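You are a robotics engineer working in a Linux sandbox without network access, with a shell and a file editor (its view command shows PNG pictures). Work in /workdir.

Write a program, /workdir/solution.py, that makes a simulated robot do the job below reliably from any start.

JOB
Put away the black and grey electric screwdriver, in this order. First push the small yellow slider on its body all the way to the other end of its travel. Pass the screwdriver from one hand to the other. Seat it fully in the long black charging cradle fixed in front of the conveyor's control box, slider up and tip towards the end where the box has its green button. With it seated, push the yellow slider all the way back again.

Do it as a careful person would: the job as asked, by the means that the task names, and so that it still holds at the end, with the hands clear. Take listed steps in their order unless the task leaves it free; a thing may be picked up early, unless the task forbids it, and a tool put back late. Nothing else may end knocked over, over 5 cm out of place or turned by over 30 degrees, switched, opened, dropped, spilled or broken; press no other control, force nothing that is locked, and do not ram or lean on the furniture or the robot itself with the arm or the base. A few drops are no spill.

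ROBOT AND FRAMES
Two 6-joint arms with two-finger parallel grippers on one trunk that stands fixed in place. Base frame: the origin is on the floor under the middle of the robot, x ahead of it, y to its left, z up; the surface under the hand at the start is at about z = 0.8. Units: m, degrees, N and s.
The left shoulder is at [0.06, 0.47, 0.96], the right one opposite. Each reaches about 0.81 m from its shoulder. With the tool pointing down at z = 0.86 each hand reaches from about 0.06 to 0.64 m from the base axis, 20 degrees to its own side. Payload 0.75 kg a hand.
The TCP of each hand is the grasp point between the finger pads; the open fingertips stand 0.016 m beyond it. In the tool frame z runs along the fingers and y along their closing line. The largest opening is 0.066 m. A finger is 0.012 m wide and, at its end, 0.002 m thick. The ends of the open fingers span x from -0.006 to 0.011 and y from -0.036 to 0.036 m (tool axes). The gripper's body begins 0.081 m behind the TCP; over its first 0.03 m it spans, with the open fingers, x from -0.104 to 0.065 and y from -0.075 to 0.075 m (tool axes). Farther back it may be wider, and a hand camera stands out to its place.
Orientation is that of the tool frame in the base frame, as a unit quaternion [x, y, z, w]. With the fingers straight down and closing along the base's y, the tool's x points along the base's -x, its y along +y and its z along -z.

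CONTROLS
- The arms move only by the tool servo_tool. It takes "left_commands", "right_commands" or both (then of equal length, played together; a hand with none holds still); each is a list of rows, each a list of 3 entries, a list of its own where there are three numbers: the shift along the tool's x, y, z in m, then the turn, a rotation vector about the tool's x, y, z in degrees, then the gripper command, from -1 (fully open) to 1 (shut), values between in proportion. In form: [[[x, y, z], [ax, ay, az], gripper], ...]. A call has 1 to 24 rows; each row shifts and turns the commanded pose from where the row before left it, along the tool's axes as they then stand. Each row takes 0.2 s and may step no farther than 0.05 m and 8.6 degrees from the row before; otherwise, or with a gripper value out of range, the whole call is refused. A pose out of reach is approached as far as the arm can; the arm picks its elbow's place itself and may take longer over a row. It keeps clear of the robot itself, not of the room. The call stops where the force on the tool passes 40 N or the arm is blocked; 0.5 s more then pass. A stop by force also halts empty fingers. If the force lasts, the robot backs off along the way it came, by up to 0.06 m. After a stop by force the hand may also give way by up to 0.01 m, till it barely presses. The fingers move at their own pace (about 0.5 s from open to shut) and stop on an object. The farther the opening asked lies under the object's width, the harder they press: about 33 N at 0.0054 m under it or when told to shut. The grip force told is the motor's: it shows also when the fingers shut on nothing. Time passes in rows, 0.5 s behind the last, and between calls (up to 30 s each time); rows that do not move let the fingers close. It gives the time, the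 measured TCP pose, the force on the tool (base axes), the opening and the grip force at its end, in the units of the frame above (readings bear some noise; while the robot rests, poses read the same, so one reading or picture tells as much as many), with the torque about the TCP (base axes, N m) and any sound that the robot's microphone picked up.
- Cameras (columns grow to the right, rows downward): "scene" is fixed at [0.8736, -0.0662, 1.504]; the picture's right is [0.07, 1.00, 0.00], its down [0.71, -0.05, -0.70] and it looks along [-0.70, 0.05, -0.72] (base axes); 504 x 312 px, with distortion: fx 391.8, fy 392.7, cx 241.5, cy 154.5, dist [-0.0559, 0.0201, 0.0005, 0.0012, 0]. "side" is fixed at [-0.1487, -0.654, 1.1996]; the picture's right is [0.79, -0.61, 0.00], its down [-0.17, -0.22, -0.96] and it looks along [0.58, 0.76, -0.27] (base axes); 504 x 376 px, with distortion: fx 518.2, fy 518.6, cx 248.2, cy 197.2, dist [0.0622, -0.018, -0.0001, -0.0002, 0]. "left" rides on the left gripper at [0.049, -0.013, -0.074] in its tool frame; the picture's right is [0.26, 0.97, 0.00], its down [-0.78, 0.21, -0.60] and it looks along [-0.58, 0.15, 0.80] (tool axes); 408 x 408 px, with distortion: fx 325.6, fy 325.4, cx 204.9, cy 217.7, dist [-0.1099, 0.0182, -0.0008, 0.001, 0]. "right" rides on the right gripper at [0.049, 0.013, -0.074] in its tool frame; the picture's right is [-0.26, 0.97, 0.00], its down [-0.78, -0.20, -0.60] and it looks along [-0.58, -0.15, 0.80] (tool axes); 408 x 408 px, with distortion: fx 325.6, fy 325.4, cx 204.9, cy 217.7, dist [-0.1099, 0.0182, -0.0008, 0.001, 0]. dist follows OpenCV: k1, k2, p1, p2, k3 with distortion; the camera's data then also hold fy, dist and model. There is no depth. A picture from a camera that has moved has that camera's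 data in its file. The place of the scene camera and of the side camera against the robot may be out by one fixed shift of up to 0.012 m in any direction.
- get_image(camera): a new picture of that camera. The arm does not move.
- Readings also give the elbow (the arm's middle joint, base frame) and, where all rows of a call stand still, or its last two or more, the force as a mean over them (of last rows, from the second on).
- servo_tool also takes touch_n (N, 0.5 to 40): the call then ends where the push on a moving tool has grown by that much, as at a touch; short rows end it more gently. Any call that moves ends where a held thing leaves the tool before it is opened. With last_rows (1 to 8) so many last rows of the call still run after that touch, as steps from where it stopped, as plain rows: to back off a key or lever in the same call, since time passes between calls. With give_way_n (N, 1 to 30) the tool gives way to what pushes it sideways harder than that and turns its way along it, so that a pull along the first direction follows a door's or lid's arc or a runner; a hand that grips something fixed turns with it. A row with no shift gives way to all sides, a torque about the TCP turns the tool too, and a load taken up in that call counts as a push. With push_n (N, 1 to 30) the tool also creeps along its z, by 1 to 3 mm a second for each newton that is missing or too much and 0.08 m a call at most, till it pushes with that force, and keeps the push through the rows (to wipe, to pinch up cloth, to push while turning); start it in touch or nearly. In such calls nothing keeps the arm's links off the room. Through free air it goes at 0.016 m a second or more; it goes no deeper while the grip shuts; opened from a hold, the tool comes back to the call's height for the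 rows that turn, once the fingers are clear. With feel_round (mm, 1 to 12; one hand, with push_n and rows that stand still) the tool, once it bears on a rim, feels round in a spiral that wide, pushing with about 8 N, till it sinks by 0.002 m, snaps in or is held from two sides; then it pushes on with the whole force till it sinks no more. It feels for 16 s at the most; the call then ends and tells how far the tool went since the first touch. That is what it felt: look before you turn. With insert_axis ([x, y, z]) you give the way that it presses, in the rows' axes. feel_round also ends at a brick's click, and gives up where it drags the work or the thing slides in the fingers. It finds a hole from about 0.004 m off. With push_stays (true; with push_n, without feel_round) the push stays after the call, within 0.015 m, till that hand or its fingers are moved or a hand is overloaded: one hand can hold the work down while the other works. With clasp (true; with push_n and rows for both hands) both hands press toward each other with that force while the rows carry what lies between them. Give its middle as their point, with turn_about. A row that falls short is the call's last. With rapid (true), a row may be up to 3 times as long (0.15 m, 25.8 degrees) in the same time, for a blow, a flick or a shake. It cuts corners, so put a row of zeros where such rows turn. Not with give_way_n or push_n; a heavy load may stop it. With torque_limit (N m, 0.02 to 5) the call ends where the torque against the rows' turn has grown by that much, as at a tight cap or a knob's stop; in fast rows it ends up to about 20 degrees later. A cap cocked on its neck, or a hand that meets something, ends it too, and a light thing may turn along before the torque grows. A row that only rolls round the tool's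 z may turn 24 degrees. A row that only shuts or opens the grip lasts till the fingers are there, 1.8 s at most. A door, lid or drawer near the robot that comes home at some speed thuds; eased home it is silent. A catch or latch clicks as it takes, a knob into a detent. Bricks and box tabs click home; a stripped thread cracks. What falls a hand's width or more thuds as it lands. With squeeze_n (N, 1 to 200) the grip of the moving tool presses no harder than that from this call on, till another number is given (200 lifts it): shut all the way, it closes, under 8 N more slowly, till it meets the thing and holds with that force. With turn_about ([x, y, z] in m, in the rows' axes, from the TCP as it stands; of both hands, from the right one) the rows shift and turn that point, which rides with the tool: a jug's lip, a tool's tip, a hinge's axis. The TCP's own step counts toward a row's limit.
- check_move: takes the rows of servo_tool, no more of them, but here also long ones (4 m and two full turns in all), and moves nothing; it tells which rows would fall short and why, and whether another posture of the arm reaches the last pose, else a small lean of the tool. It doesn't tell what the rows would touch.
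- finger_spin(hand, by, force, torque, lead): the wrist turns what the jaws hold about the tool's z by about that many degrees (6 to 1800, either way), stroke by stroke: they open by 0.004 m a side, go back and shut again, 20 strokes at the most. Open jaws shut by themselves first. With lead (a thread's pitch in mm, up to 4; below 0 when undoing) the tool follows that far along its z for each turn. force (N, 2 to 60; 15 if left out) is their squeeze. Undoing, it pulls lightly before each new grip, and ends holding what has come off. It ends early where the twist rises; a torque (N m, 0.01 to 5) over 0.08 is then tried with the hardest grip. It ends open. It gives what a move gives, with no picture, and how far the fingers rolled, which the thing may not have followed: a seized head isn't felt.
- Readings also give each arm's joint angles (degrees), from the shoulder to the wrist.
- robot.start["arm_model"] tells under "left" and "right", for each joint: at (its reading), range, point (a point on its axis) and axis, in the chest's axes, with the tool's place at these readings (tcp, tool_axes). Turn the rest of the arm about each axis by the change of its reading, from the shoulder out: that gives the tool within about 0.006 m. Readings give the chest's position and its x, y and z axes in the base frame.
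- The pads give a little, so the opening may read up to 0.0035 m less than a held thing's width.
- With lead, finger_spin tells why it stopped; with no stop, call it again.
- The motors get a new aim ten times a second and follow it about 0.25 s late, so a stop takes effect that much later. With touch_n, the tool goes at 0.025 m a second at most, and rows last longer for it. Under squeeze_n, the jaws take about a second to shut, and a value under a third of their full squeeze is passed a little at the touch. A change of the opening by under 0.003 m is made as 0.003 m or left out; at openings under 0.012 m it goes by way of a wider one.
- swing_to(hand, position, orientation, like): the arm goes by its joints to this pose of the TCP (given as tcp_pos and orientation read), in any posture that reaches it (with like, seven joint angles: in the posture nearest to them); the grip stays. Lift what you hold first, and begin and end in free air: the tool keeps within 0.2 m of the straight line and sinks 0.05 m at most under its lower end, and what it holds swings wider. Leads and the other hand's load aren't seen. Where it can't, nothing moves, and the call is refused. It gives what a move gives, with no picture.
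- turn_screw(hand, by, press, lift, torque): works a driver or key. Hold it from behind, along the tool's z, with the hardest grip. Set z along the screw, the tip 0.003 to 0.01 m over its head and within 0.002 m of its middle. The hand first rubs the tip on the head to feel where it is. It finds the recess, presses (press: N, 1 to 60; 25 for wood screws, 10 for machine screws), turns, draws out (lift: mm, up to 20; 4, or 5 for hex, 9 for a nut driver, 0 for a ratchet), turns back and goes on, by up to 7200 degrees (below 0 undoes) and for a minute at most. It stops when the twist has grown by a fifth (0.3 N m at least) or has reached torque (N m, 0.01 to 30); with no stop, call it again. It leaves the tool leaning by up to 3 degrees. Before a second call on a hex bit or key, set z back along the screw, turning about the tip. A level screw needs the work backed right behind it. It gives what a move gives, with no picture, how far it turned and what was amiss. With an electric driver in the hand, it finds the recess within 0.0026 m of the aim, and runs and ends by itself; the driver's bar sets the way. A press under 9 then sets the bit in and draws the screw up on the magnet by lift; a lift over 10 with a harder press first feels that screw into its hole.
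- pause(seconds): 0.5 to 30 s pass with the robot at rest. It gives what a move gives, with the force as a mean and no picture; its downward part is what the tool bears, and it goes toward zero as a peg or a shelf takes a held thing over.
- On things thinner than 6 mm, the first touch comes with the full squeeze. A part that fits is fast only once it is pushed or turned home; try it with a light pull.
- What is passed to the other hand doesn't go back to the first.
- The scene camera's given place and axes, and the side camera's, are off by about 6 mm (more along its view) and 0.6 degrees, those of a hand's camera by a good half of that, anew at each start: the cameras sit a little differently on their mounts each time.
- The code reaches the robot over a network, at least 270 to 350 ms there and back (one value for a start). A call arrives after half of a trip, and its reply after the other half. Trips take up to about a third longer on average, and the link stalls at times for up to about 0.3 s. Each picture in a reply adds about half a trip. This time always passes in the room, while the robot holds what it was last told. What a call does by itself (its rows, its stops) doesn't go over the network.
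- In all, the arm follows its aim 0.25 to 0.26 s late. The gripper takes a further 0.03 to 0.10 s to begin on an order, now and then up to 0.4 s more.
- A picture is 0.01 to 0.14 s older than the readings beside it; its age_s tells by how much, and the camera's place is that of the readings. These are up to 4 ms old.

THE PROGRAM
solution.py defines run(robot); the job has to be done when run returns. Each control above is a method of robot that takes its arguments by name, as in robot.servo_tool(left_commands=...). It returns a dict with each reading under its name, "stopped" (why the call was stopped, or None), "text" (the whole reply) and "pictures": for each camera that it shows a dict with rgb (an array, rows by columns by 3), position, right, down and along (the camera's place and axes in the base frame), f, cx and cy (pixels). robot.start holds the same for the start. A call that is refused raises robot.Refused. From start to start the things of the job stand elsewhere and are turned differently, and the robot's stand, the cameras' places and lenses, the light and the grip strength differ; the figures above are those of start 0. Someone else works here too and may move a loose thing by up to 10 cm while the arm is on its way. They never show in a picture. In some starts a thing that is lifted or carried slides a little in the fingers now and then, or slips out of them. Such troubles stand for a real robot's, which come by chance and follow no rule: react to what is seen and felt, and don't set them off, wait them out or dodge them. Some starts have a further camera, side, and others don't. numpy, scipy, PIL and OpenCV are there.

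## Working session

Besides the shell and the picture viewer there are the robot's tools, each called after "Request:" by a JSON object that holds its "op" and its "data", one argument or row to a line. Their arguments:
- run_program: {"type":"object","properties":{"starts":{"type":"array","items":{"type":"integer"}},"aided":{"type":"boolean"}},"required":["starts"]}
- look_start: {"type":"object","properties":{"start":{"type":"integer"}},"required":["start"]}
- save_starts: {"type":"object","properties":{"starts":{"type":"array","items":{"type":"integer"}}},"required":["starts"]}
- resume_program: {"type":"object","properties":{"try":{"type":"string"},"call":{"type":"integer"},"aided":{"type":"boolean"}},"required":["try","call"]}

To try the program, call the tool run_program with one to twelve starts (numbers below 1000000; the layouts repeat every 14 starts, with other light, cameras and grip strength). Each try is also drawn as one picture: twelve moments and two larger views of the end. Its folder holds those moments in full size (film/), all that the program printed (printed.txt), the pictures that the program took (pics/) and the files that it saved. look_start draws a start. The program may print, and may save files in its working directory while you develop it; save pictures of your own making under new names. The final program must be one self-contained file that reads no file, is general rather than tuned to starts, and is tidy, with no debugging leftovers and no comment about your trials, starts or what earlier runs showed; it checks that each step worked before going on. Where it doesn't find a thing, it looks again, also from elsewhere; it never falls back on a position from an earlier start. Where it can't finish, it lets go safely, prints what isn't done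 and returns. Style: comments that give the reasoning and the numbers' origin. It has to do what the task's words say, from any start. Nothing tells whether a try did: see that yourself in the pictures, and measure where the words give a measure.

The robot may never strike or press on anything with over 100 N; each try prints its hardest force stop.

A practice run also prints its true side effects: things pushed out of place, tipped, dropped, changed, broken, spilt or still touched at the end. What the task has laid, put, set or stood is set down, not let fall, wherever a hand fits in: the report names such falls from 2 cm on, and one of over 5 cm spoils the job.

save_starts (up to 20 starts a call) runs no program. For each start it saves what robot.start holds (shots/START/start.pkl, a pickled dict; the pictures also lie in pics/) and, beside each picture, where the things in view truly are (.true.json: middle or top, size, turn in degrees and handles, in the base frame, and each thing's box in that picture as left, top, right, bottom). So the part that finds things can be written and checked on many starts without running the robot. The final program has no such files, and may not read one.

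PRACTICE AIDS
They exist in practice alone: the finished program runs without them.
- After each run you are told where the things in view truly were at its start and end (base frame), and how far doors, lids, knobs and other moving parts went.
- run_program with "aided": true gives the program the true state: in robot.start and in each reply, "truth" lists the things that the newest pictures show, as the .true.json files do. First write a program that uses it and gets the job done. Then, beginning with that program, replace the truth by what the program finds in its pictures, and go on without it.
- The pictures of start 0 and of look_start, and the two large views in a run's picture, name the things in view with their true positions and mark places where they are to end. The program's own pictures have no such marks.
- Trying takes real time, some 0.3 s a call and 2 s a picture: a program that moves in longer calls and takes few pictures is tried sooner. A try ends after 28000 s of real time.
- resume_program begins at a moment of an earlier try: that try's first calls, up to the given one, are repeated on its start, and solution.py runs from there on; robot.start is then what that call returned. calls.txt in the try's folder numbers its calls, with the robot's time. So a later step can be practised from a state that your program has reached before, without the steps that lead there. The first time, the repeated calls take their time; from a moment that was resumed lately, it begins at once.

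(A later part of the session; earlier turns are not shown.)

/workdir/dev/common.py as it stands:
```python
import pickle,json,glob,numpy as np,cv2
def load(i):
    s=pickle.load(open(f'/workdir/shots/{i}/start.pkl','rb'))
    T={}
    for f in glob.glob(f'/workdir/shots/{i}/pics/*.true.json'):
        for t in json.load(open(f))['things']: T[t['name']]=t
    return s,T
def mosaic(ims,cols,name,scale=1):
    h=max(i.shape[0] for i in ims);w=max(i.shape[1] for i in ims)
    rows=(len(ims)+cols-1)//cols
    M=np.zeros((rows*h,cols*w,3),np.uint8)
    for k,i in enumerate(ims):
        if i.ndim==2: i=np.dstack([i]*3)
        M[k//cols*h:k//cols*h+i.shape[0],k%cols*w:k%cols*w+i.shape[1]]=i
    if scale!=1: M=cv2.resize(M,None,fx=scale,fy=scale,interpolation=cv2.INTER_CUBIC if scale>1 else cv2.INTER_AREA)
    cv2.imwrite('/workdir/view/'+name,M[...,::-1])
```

View /workdir/view/scene.png

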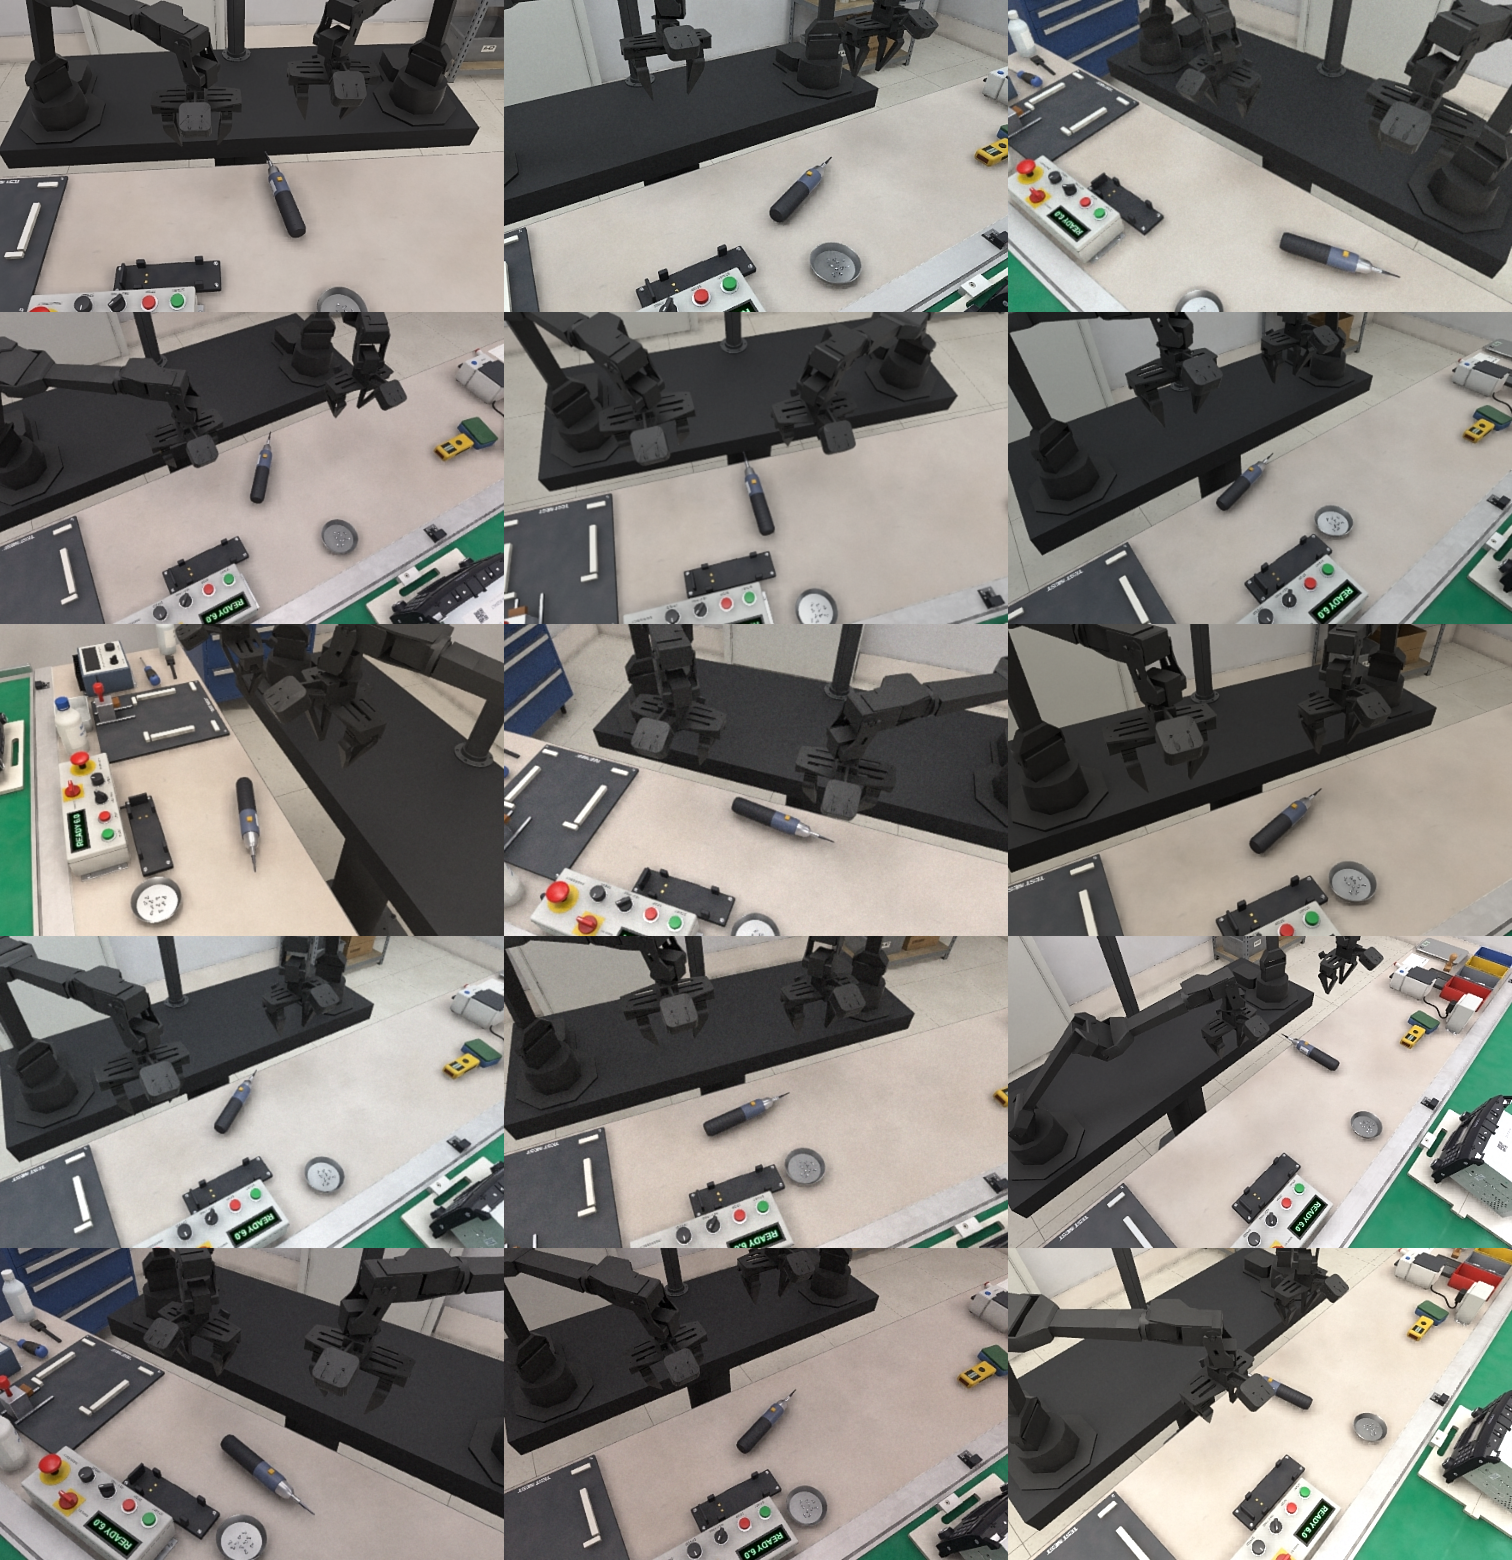

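View /workdir/view/right.png

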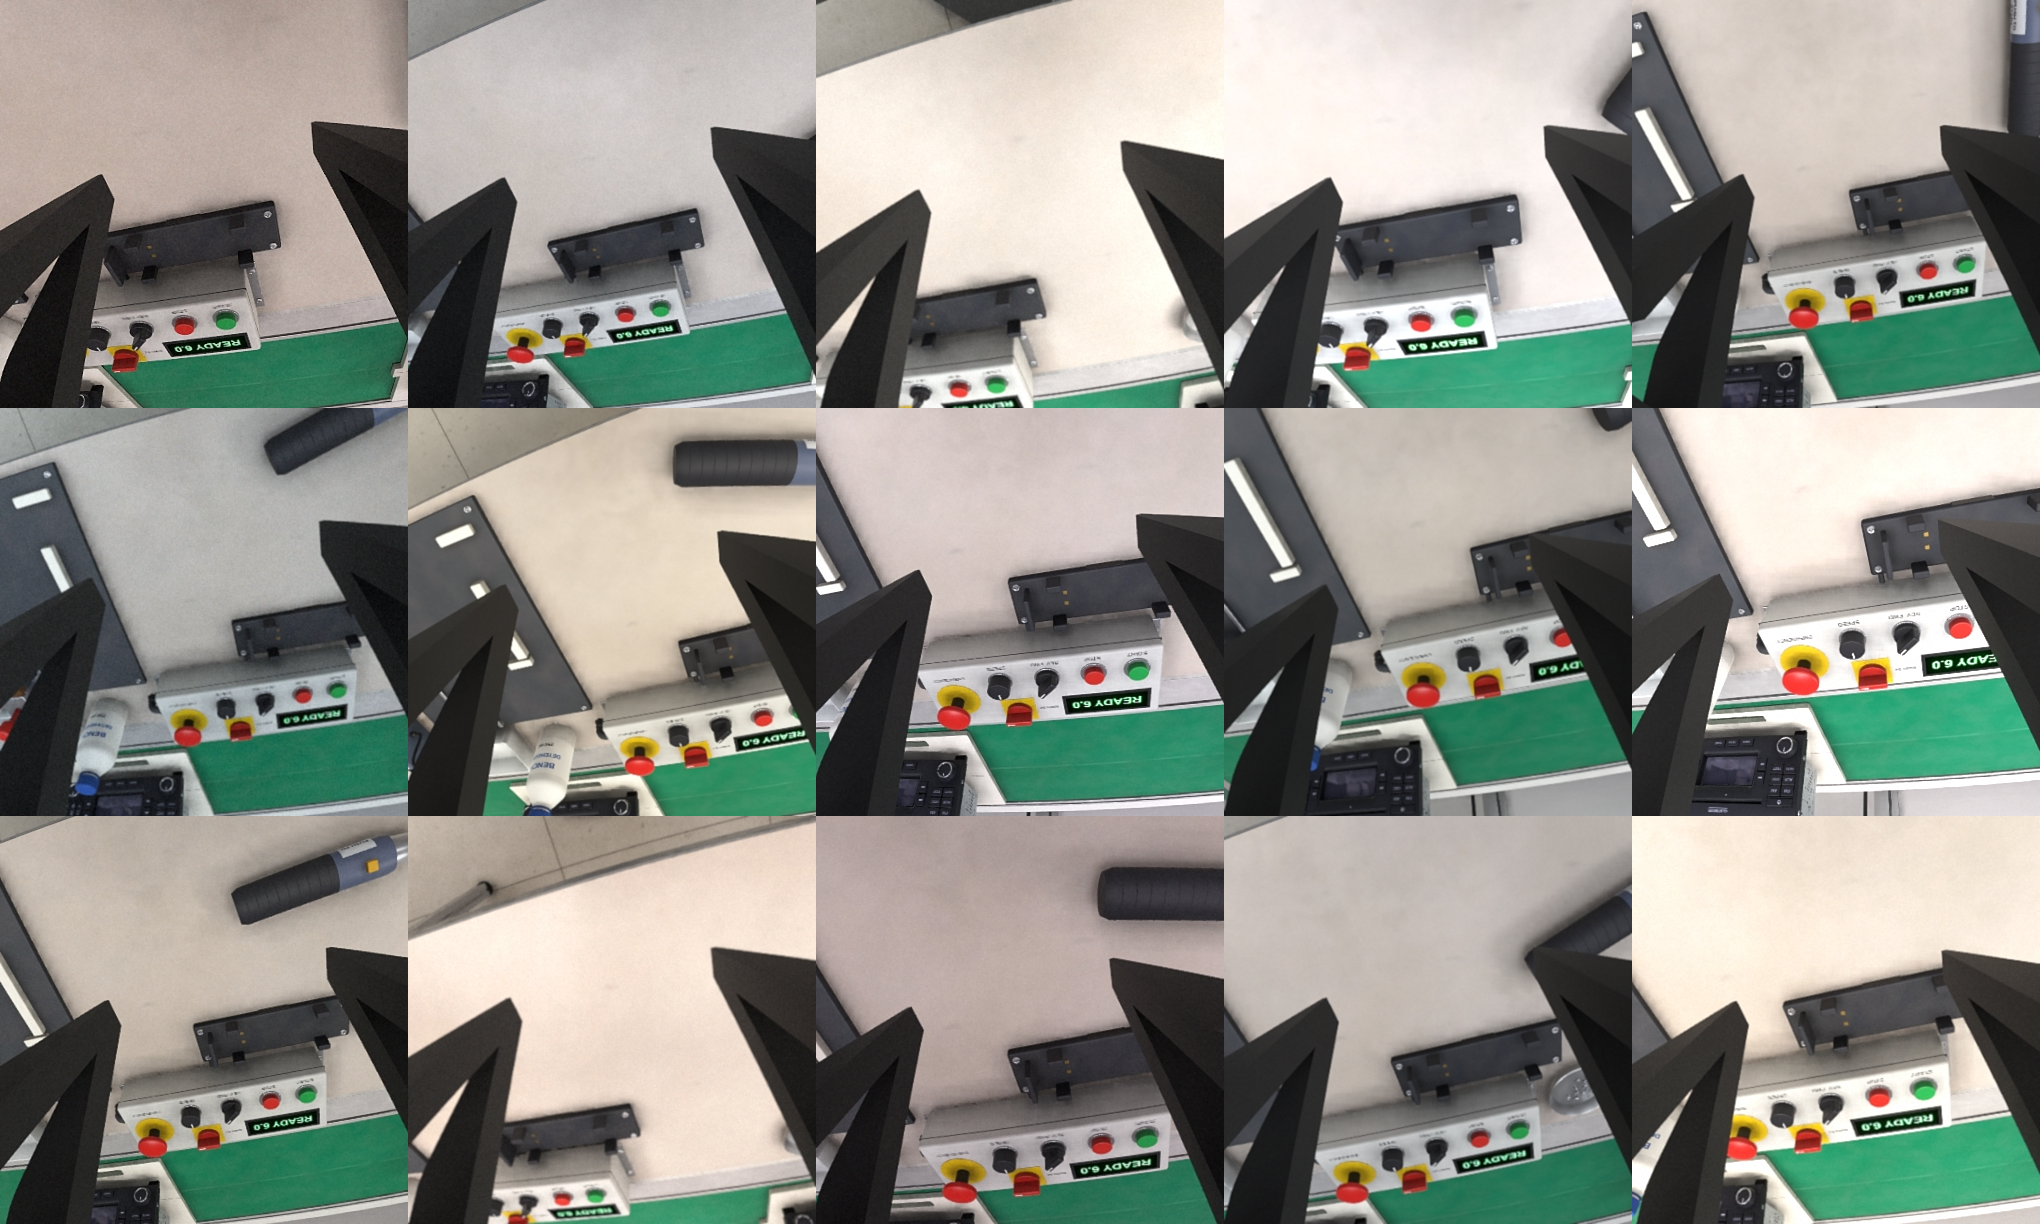

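```bash
cd /workdir; cat > solution.py <<'E'
import numpy as np, pickle, time
from scipy.spatial.transform import Rotation as Rot
LOG=[]
def pose(r,h):
    return np.array(r[h+'_tcp_pos']),Rot.from_quat(r[h+'_orientation']).as_matrix()
def down(yaw=0,pitch=0,roll=0):
    return Rot.from_euler('z',yaw,degrees=True).as_matrix()@np.diag([-1.,1,-1])@Rot.from_euler('YX',[pitch,roll],degrees=True).as_matrix()
def run(robot):
    s=robot.start
    cmd={h:pose(s,h) for h in('left','right')}
    def move(h,p,R,g=-1,**kw):
        p0,R0=cmd[h]
        rv=Rot.from_matrix(R0.T@R).as_rotvec()
        n=int(max(1,np.ceil(np.linalg.norm(p-p0)/0.03),np.ceil(np.degrees(np.linalg.norm(rv))/7)))
        rows=[];Rk=R0
        for k in range(n):
            rows.append([(Rk.T@(p-p0)/n).tolist(),np.degrees(rv/n).tolist(),g])
            Rk=Rk@Rot.from_rotvec(rv/n).as_matrix()
        t=time.time()
        r=robot.servo_tool(**{h+'_commands':rows},**kw)
        cmd[h]=(np.array(p),R)
        pm,Rm=pose(r,h)
        print(h,'n',n,'t',r['time'],'err',np.round((pm-p)*1000,1),np.round(Rot.from_matrix(Rm@R.T).as_rotvec(degrees=True),1),r['stopped'],r[h+'_wrist_force'],r[h+'_width'],list(r['pictures']),round(time.time()-t,2))
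        LOG.append(('move',h,p,R,r))
        return r
    def pic(c):
        t=time.time()
        r=robot.get_image(camera=c);LOG.append(('pic',c,r));print('pic',c,r.get('time'),round(time.time()-t,2));return r
    T={t['name']:t for t in s['truth']} if isinstance(s['truth'],list) else s['truth']
    print(T.keys())
    c=np.array(T['charging cradle']['top']);d=np.array(T['electric screwdriver']['centre']);yaw=T['electric screwdriver']['yaw']
    r=move('left',np.array([0.3,0.3,1.03]),down())
    print(r['text'])
    r=pic('right');print(r['text']);print(r.keys())
    for off,R in [((-0.06,-0.02,0.14),down(0,0)),((-0.03,-0.02,0.08),down(15,0)),((0,-0.04,0.14),down(90,0)),((0,-0.04,0.09),down(90,0)),((0,-0.04,0.06),down(90,-15)),((0,-0.0,0.10),down(90,15)),((-0.03,-0.04,0.10),down(45,0)),((-0.1,-0.02,0.07),down(15,-20)),((-0.03,-0.02,0.10),down(15,25))]:
        move('right',c+off,R);pic('right')
    pic('scene');pic('side')
    move('right',np.array([0.3,-0.3,1.03]),down(),1);pic('right')
    print(robot.check_move(right_commands=[[[-0.5,0,0],[0,0,0],1]])['text'])
    a=np.array([np.cos(np.radians(yaw)),np.sin(np.radians(yaw)),0])
    for off,R in [((0,0,0.15),down(yaw,0)),(-0.06*a+(0,0,0.10),down(yaw,0)),(-0.04*a+(0,0,0.06),down(yaw,0)),((0,0.02,0.10),down(yaw-90,0)),((-0.03,0.06,0.06),down(yaw-100,-20)),((0.0,0,0.08),down(yaw-180,0)),((0.05,0,0.06),down(yaw-180,0))]:
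        move('left',d+off,R);pic('left')
    pic('scene');pic('side')
    pickle.dump((s,LOG),open('log.pkl','wb'))
E
```

```text
(no output)
```

Request:
{"op": "run_program", "data": {
  "starts": [0],
  "aided": true
}}

```text
start 0: the program ran to its end; ended at 49 s after 41 calls; force stops 0; side effects: none; picture: runs/002_start0/film.png
truly, at the start (base frame, m): screwdriver direction slider middle [0.316, 0.063, 0.841], slid to 0.0 (shut 0.0, open 0.009); electric screwdriver middle [0.353, 0.069, 0.819], turned 10.0 degrees; charging cradle top [0.517, -0.15, 0.812], turned -90.0 degrees; screwdriver chuck middle [0.255, 0.052, 0.819], slid to -0.0 (shut 0.0, open 0.003); screwdriver bit middle [0.23, 0.048, 0.819], turned to -0.0 degrees (shut 0.0, open 360.0); green start button middle [0.588, -0.148, 0.866], slid to -0.0 (shut 0.0, open 0.004); red stop button middle [0.588, -0.195, 0.866], slid to -0.0 (shut 0.0, open 0.004); belt direction switch middle [0.588, -0.247, 0.87], turned to 45.0 degrees (shut -45.0, open 45.0); belt speed dial middle [0.588, -0.302, 0.87], turned to 0.0 degrees (shut -135.0, open 135.0); steel screw dish middle [0.605, 0.136, 0.809], turned -90.0 degrees; main switch middle [0.642, -0.29, 0.87], turned to 90.0 degrees (shut 0.0, open 90.0); emergency stop button middle [0.615, -0.363, 0.884], slid to 0.0 (shut 0.0, open 0.006)
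truly, at the end (base frame, m): screwdriver direction slider middle [0.316, 0.063, 0.841], slid to 0.0 (shut 0.0, open 0.009); electric screwdriver middle [0.353, 0.069, 0.819], turned 10.0 degrees; charging cradle top [0.517, -0.15, 0.812], turned -90.0 degrees; screwdriver chuck middle [0.255, 0.052, 0.819], slid to -0.0 (shut 0.0, open 0.003); screwdriver bit middle [0.23, 0.048, 0.819], turned to -0.0 degrees (shut 0.0, open 360.0); steel screw dish middle [0.605, 0.136, 0.809], turned -90.0 degrees; green start button middle [0.588, -0.148, 0.866], slid to -0.0 (shut 0.0, open 0.004); red stop button middle [0.588, -0.195, 0.866], slid to -0.0 (shut 0.0, open 0.004); belt speed dial middle [0.588, -0.302, 0.87], turned to 0.0 degrees (shut -135.0, open 135.0); belt direction switch middle [0.588, -0.247, 0.87], turned to 45.0 degrees (shut -45.0, open 45.0); emergency stop button middle [0.615, -0.363, 0.884], slid to 0.0 (shut 0.0, open 0.006); main switch middle [0.642, -0.29, 0.87], turned to 90.0 degrees (shut 0.0, open 90.0); detergent bottle middle [0.628, -0.51, 0.874], turned -90.0 degrees
truly, parts that move: screwdriver direction slider slides from 0 (shut) to 9 (open) mm: 0 at the start, 0 to 0 on the way, 0 at the end; screwdriver chuck slides from 0 (shut) to 3 (open) mm: -0 at the start, -0 to -0 on the way, -0 at the end; screwdriver bit turns from 0 (shut) to 360 (open) degrees: -0 at the start, -0 to -0 on the way, -0 at the end; green start button slides from 0 (shut) to 4 (open) mm: -0 at the start, -0 to -0 on the way, -0 at the end; red stop button slides from 0 (shut) to 4 (open) mm: -0 at the start, -0 to -0 on the way, -0 at the end; belt direction switch turns from -45 (shut) to 45 (open) degrees: 45 at the start, 45 to 45 on the way,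 45 at the end; belt speed dial turns from -135 (shut) to 135 (open) degrees: 0 at the start, 0 to 0 on the way, 0 at the end; main switch turns from 0 (shut) to 90 (open) degrees: 90 at the start, 90 to 90 on the way, 90 at the end
e: 0.1
right_joint angles: [52.7, 21.0, 0.0, 73.3, 0.1, 86.7, 52.6]
right_elbow: [0.159, -0.3399, 1.2189]
left joints allow a turn about the tool's z of: [210.0, -140.0]
chest position: [0.0001, 0.0001, 0.96]
chest axes: [[1.0, 0.0, 0.0], [0.0, 1.0, 0.0], [0.0, 0.0, 1.0]]
pic right None 1.04
taken
dict_keys(['stopped', 'text', 'taken', 'truth', 'pictures'])
right n 5 t 4.3 err [-3.3  1.2  4.3] [-0.2  0.5  0. ] None [-14.3, -10.4, -2.1] 0.0659 [] 1.53
pic right None 0.98
right n 3 t 6.2 err [-3.  -0.   4.2] [ 0.1  0.2 -0.1] None [-16.7, -9.9, -0.1] 0.0659 [] 1.39
pic right None 1.39
right n 11 t 9.7 err [-1.6  2.   3.7] [ 0.5 -0.2 -0.3] None [-20.9, -13.0, -5.9] 0.0659 [] 2.18
pic right None 0.96
right n 2 t 11.5 err [0.5 3.3 9.7] [ 0.7 -0.4 -0.2] None [3.6, 2.1, 5.9] 0.0659 [] 1.08
pic right None 1.24
right n 3 t 13.4 err [ -1.7   0.4 -12.9] [-0.8  1.5  0.3] None [20.1, 11.0, -2.3] 0.0659 [] 1.48
pic right None 1.28
right n 5 t 15.8 err [ 0.3 -0.5  3. ] [ 1.3  0.2 -0. ] None [-8.4, -7.6, -0.1] 0.0659 [] 1.7
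pic right None 0.95
right n 7 t 18.6 err [ -0.3   0.2 -12.9] [0.1 1.3 0.5] None [18.8, 13.2, 0.0] 0.0659 [] 1.94
pic right None 1.38
right n 6 t 21.1 err [ 1.1 -0.9 -8.4] [0.2 1.2 0.1] None [11.6, 10.6, -3.1] 0.0659 [] 2.27
pic right None 1.08
right n 7 t 24.1 err [-4.   1.4  0.9] [ 1.9 -2.4  0.1] None [-9.1, -4.0, 1.0] 0.0659 [] 2.19
pic right None 1.24
pic scene None 0.93
pic side None 1.07
right n 9 t 28.5 err [ -7.7  -2.6 -16. ] [ 1.7 -1.7 -0.1] None [10.6, 5.1, 4.0] 0.0 [] 2.24
pic right None 0.85
right hand would fall short: row 1 (row 1: the arm is stretched; short by 0.204 m and 0.0 degrees; no clear posture reaches the last pose from here)
left n 9 t 31.9 err [0.5 1.6 3.5] [-0.2 -0.1 -0.1] None [-10.5, 15.2, -5.4] 0.0659 [] 2.28
pic left None 1.36
left n 3 t 33.8 err [  2.4  -0.4 -11.8] [ 1.4  0.7 -0. ] None [11.2, -17.0, -0.8] 0.0659 [] 1.25
pic left None 0.9
left n 2 t 35.5 err [ 1.3 -2.1  7.4] [-0.5 -0.4 -0. ] None [1.0, -3.4, 5.4] 0.0659 [] 1.06
pic left None 0.86
left n 13 t 39.5 err [ -2.1   0.5 -14.4] [1.6 0.9 0.1] None [-0.9, 0.7, -8.0] 0.0659 [] 2.59
pic left None 1.58
left n 4 t 41.6 err [ 0.8 -2.  -6.8] [ 1.3  0.7 -0.5] None [9.7, -11.7, -3.6] 0.0659 [] 1.7
pic left None 1.21
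left n 12 t 45.3 err [1.2 0.8 4.1] [-0.3 -0.   0.7] None [-11.0, 15.2, -1.0] 0.0659 [] 2.96
pic left None 1.23
left n 2 t 47.1 err [-2.  -0.4  3.8] [-0.1 -0.1  0.3] None [-13.3, 15.6, -2.5] 0.0659 [] 1.41
pic left None 0.94
pic scene None 1.37
pic side None 1.3
```

```bash
cd /workdir; ls runs/002_start0 runs/002_start0/pics | head -70; head -c 1500 runs/002_start0/printed.txt; head -5 runs/002_start0/calls.txt; cd dev; python3 -c "
from common import *
s,L=pickle.load(open('../runs/002_start0/log.pkl','rb'))
ims=[e[2]['pictures'][e[1]]['rgb'] for e in L if e[0]=='pic' and e[1]=='right']
mosaic(ims[1:],4,'a.png')
ims=[e[2]['pictures'][e[1]]['rgb'] for e in L if e[0]=='pic' and e[1]=='left']
mosaic(ims,4,'b.png')
"
```

```text
runs/002_start0:
calls.txt
film
film.png
log.pkl
pics
printed.txt
solution.py

runs/002_start0/pics:
000_left.json
000_left.png
000_right.json
000_right.png
000_scene.json
000_scene.png
000_side.json
000_side.png
002_right.json
002_right.png
004_right.json
004_right.png
007_right.json
007_right.png
009_right.json
009_right.png
012_right.json
012_right.png
014_right.json
014_right.png
016_right.json
016_right.png
019_right.json
019_right.png
021_right.json
021_right.png
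024_right.json
024_right.png
025_scene.json
025_scene.png
026_side.json
026_side.png
028_right.json
028_right.png
032_left.json
032_left.png
034_left.json
034_left.png
036_left.json
036_left.png
039_left.json
039_left.png
041_left.json
041_left.png
044_left.json
044_left.png
046_left.json
046_left.png
047_scene.json
047_scene.png
048_side.json
048_side.png
dict_keys(['screwdriver direction slider', 'electric screwdriver', 'charging cradle', 'screwdriver chuck', 'screwdriver bit', 'green start button', 'red stop button', 'belt direction switch', 'belt speed dial', 'steel screw dish', 'main switch', 'emergency stop button'])
left n 6 t 1.9 err [ 2.6 -4.4 -2.8] [0.3 0.5 0.1] None [10.4, -7.0, 4.4] 0.0659 [] 1.58
time: 1.9
left_tcp_pos: [0.3026, 0.2956, 1.0272]
left_orientation: [-0.001, 1.0, 0.003, -0.004]
left_wrist_force: [10.4, -7.0, 4.4]
left_torque: [0.23, 0.23, -0.02]
left_width: 0.0659
left_grip_force: 0.0
left_joint angles: [35.7, -10.6, 0.0, 108.1, 0.0, 83.1, 35.7]
left_elbow: [0.0629, 0.468, 1.266]
right_tcp_pos: [0.338, -0.1048, 0.9963]
right_orientation: [0.0, 1.0, -0.006, -0.005]
right_wrist_force: [-5.1, -5.6, -2.6]
right_torque: [0.13, -0.15, 0.02]
right_width: 0.0659
right_grip_force: 0.1
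right_joint angles: [52.7, 21.0, 0.0, 73.3, 0.1, 86.7, 52.6]
right_elbow: [0.159, -0.3399, 1.2189]
left joints allow a turn about the tool's z of: [210.0, -140.0]
chest position: [0.0001, 0.0001, 0.96]
chest axes: [[1.0, 0.0, 0.0], [0.0, 1.0, 0.0], [0.0, 0.0, 1.0]]
pic right None 1.04
taken
dict_keys(['stopped', 'text', 'taken', 'truth', 'pictures'])
right n 5 t 4.3 err [-3.3  1.2  4.3] [-0.2  0.5  0. ] None [-14.3, -10.4, -2.1] 0.0659 [] 1.53
pic right None 0.98
right n 3 t 6.2 err [-3.  -0.   4.2] [ 0.1  0.2 -0.1] None [-16.7, -9.9, -0.1] 0.0659 [] 1.39
pic right None 1.39
right n 11 t 9.7 err [-1.6  2.   3.7] [ 0.5 -0.2 -0.3] N1 1.9 s servo_tool
2 2.2 s get_image
3 4.3 s servo_tool
4 4.6 s get_image
5 6.2 s servo_tool
```

View /workdir/view/a.png

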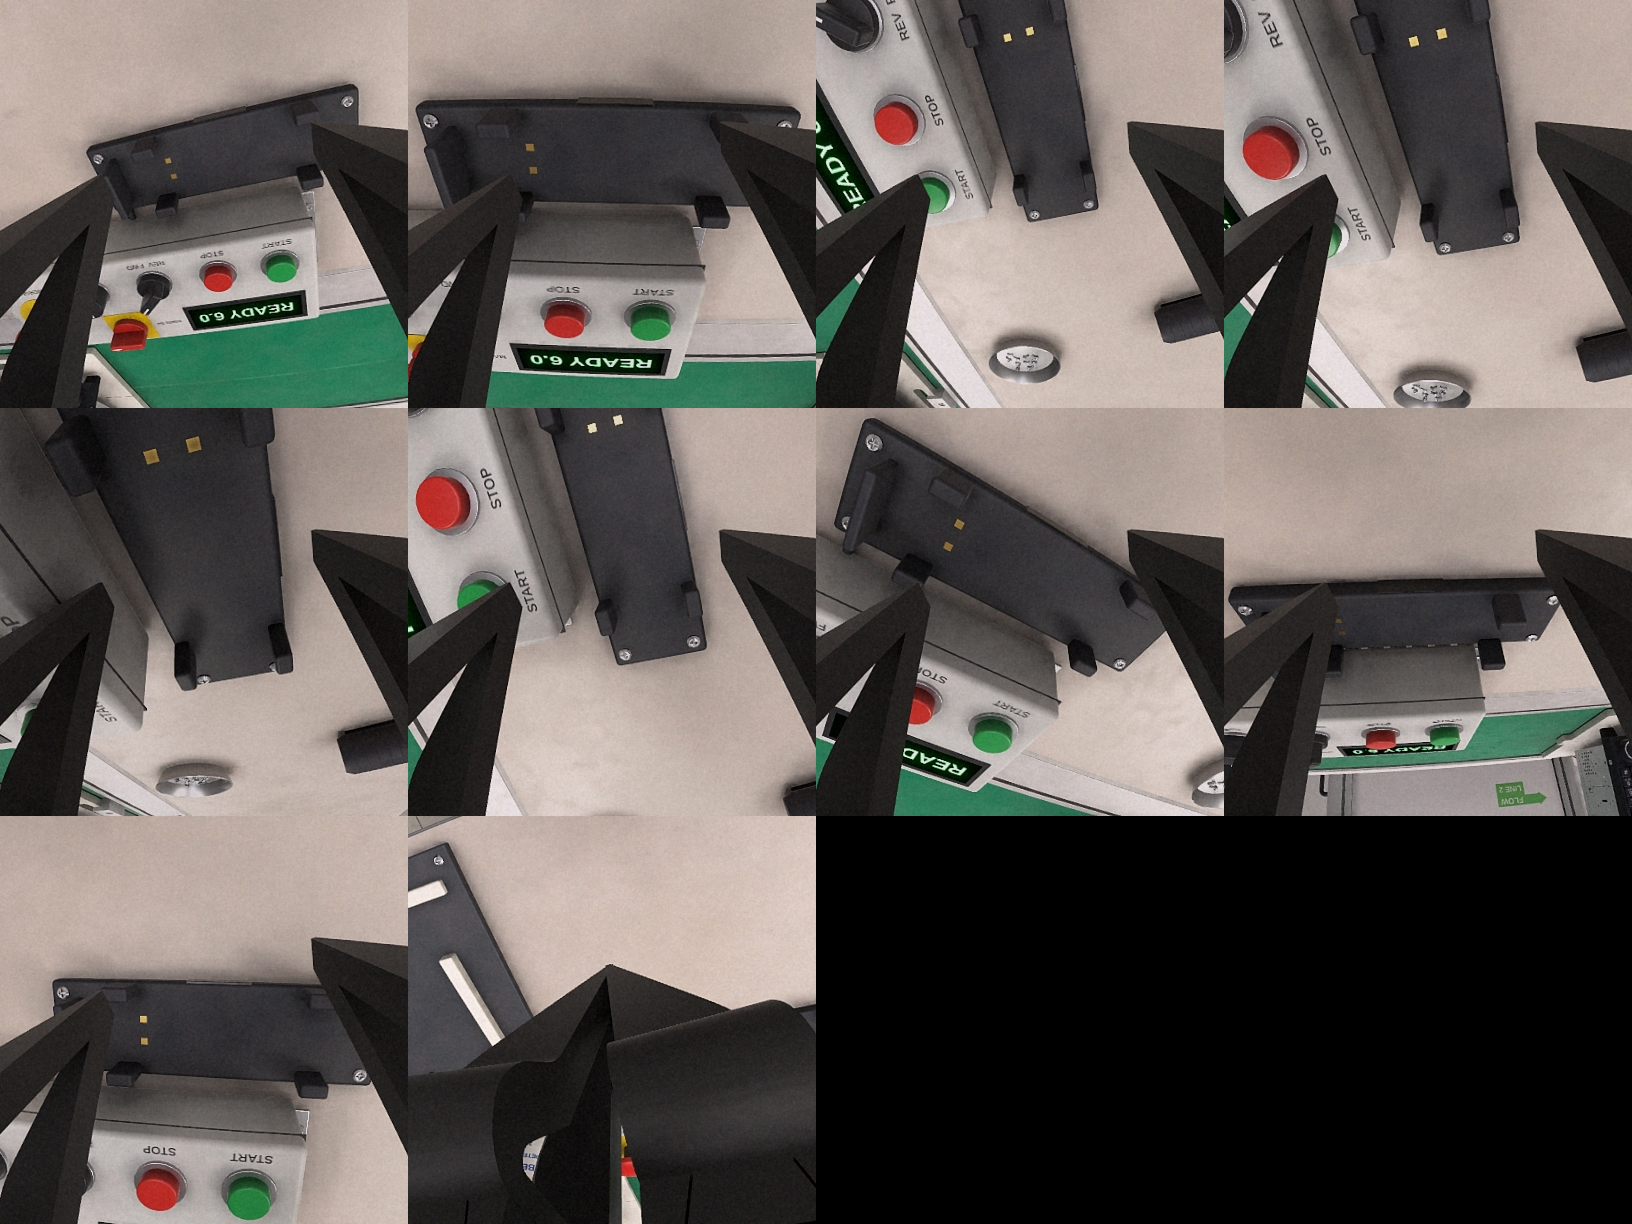

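View /workdir/view/b.png

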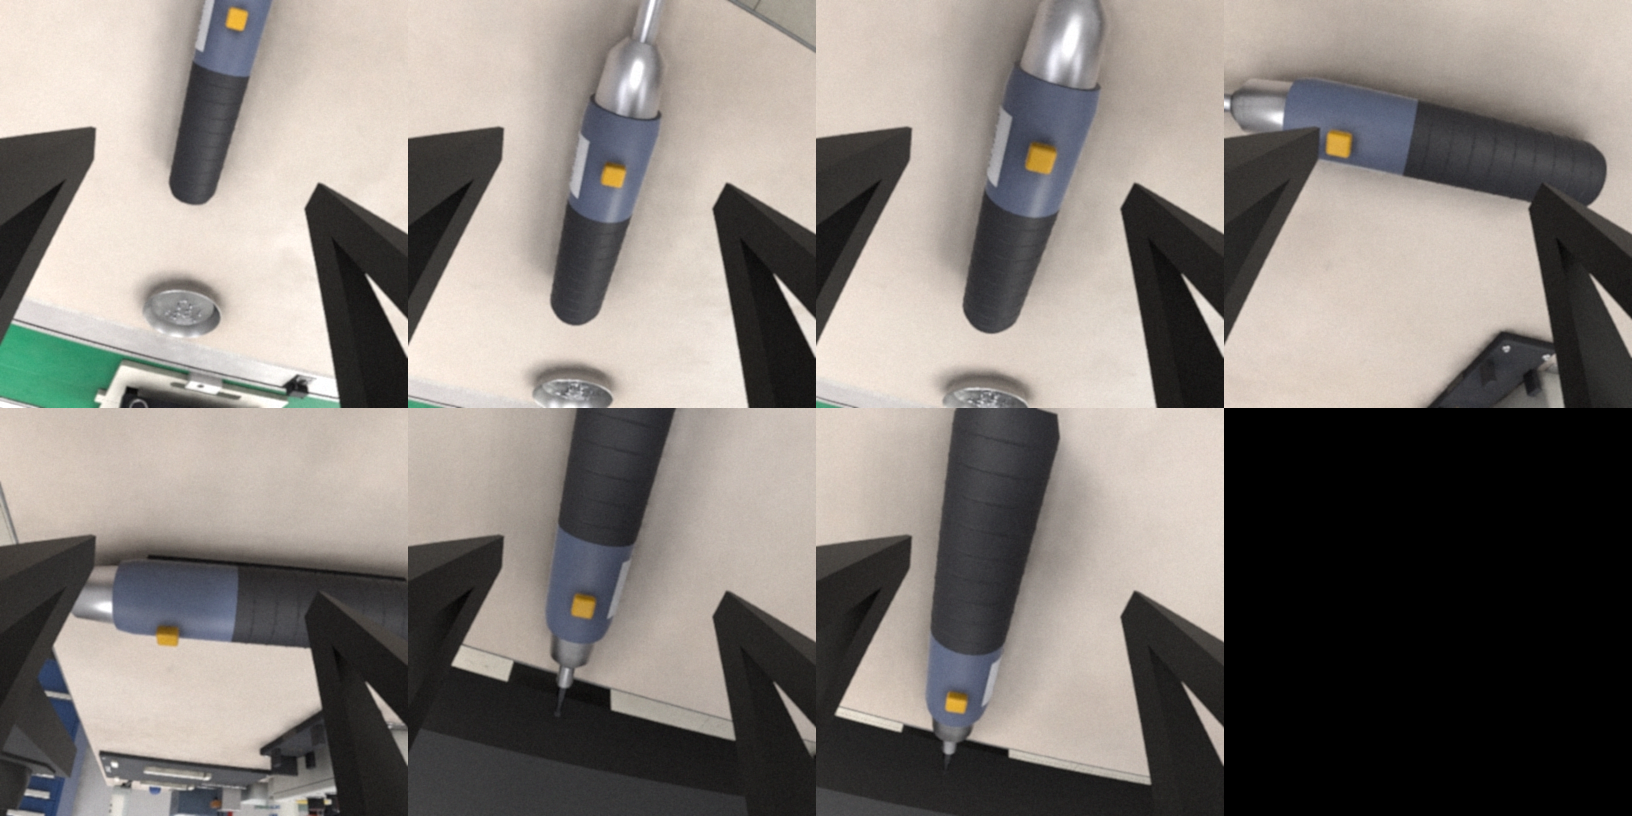

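```bash
cd /workdir/dev; python3 -c "
from common import *
s,L=pickle.load(open('../runs/002_start0/log.pkl','rb'))
P=[e[2] for e in L if e[0]=='pic' and e[1]=='right'][1:]
def g(i): return np.clip((cv2.GaussianBlur(i,(0,0),0.6)/255.)**0.7*400,0,255).astype(np.uint8)
mosaic([g(P[k]['pictures']['right']['rgb'][a:a+290]) for k,a in ((1,50),(4,0),(6,0),(7,100))],2,'a.png',2)
print([ (t['name'],t.get('box')) for t in P[1]['truth']])
"
```

```text
[('screwdriver direction slider', None), ('electric screwdriver', None), ('charging cradle', None), ('green start button', None), ('red stop button', None), ('belt direction switch', None), ('belt speed dial', None), ('main switch', None), ('emergency stop button', None), ('screwdriver chuck', None), ('screwdriver bit', None), ('steel screw dish', None), ('radio hash key', None), ('radio number nine key', None), ('radio number six key', None), ('radio tuning knob', None)]
```

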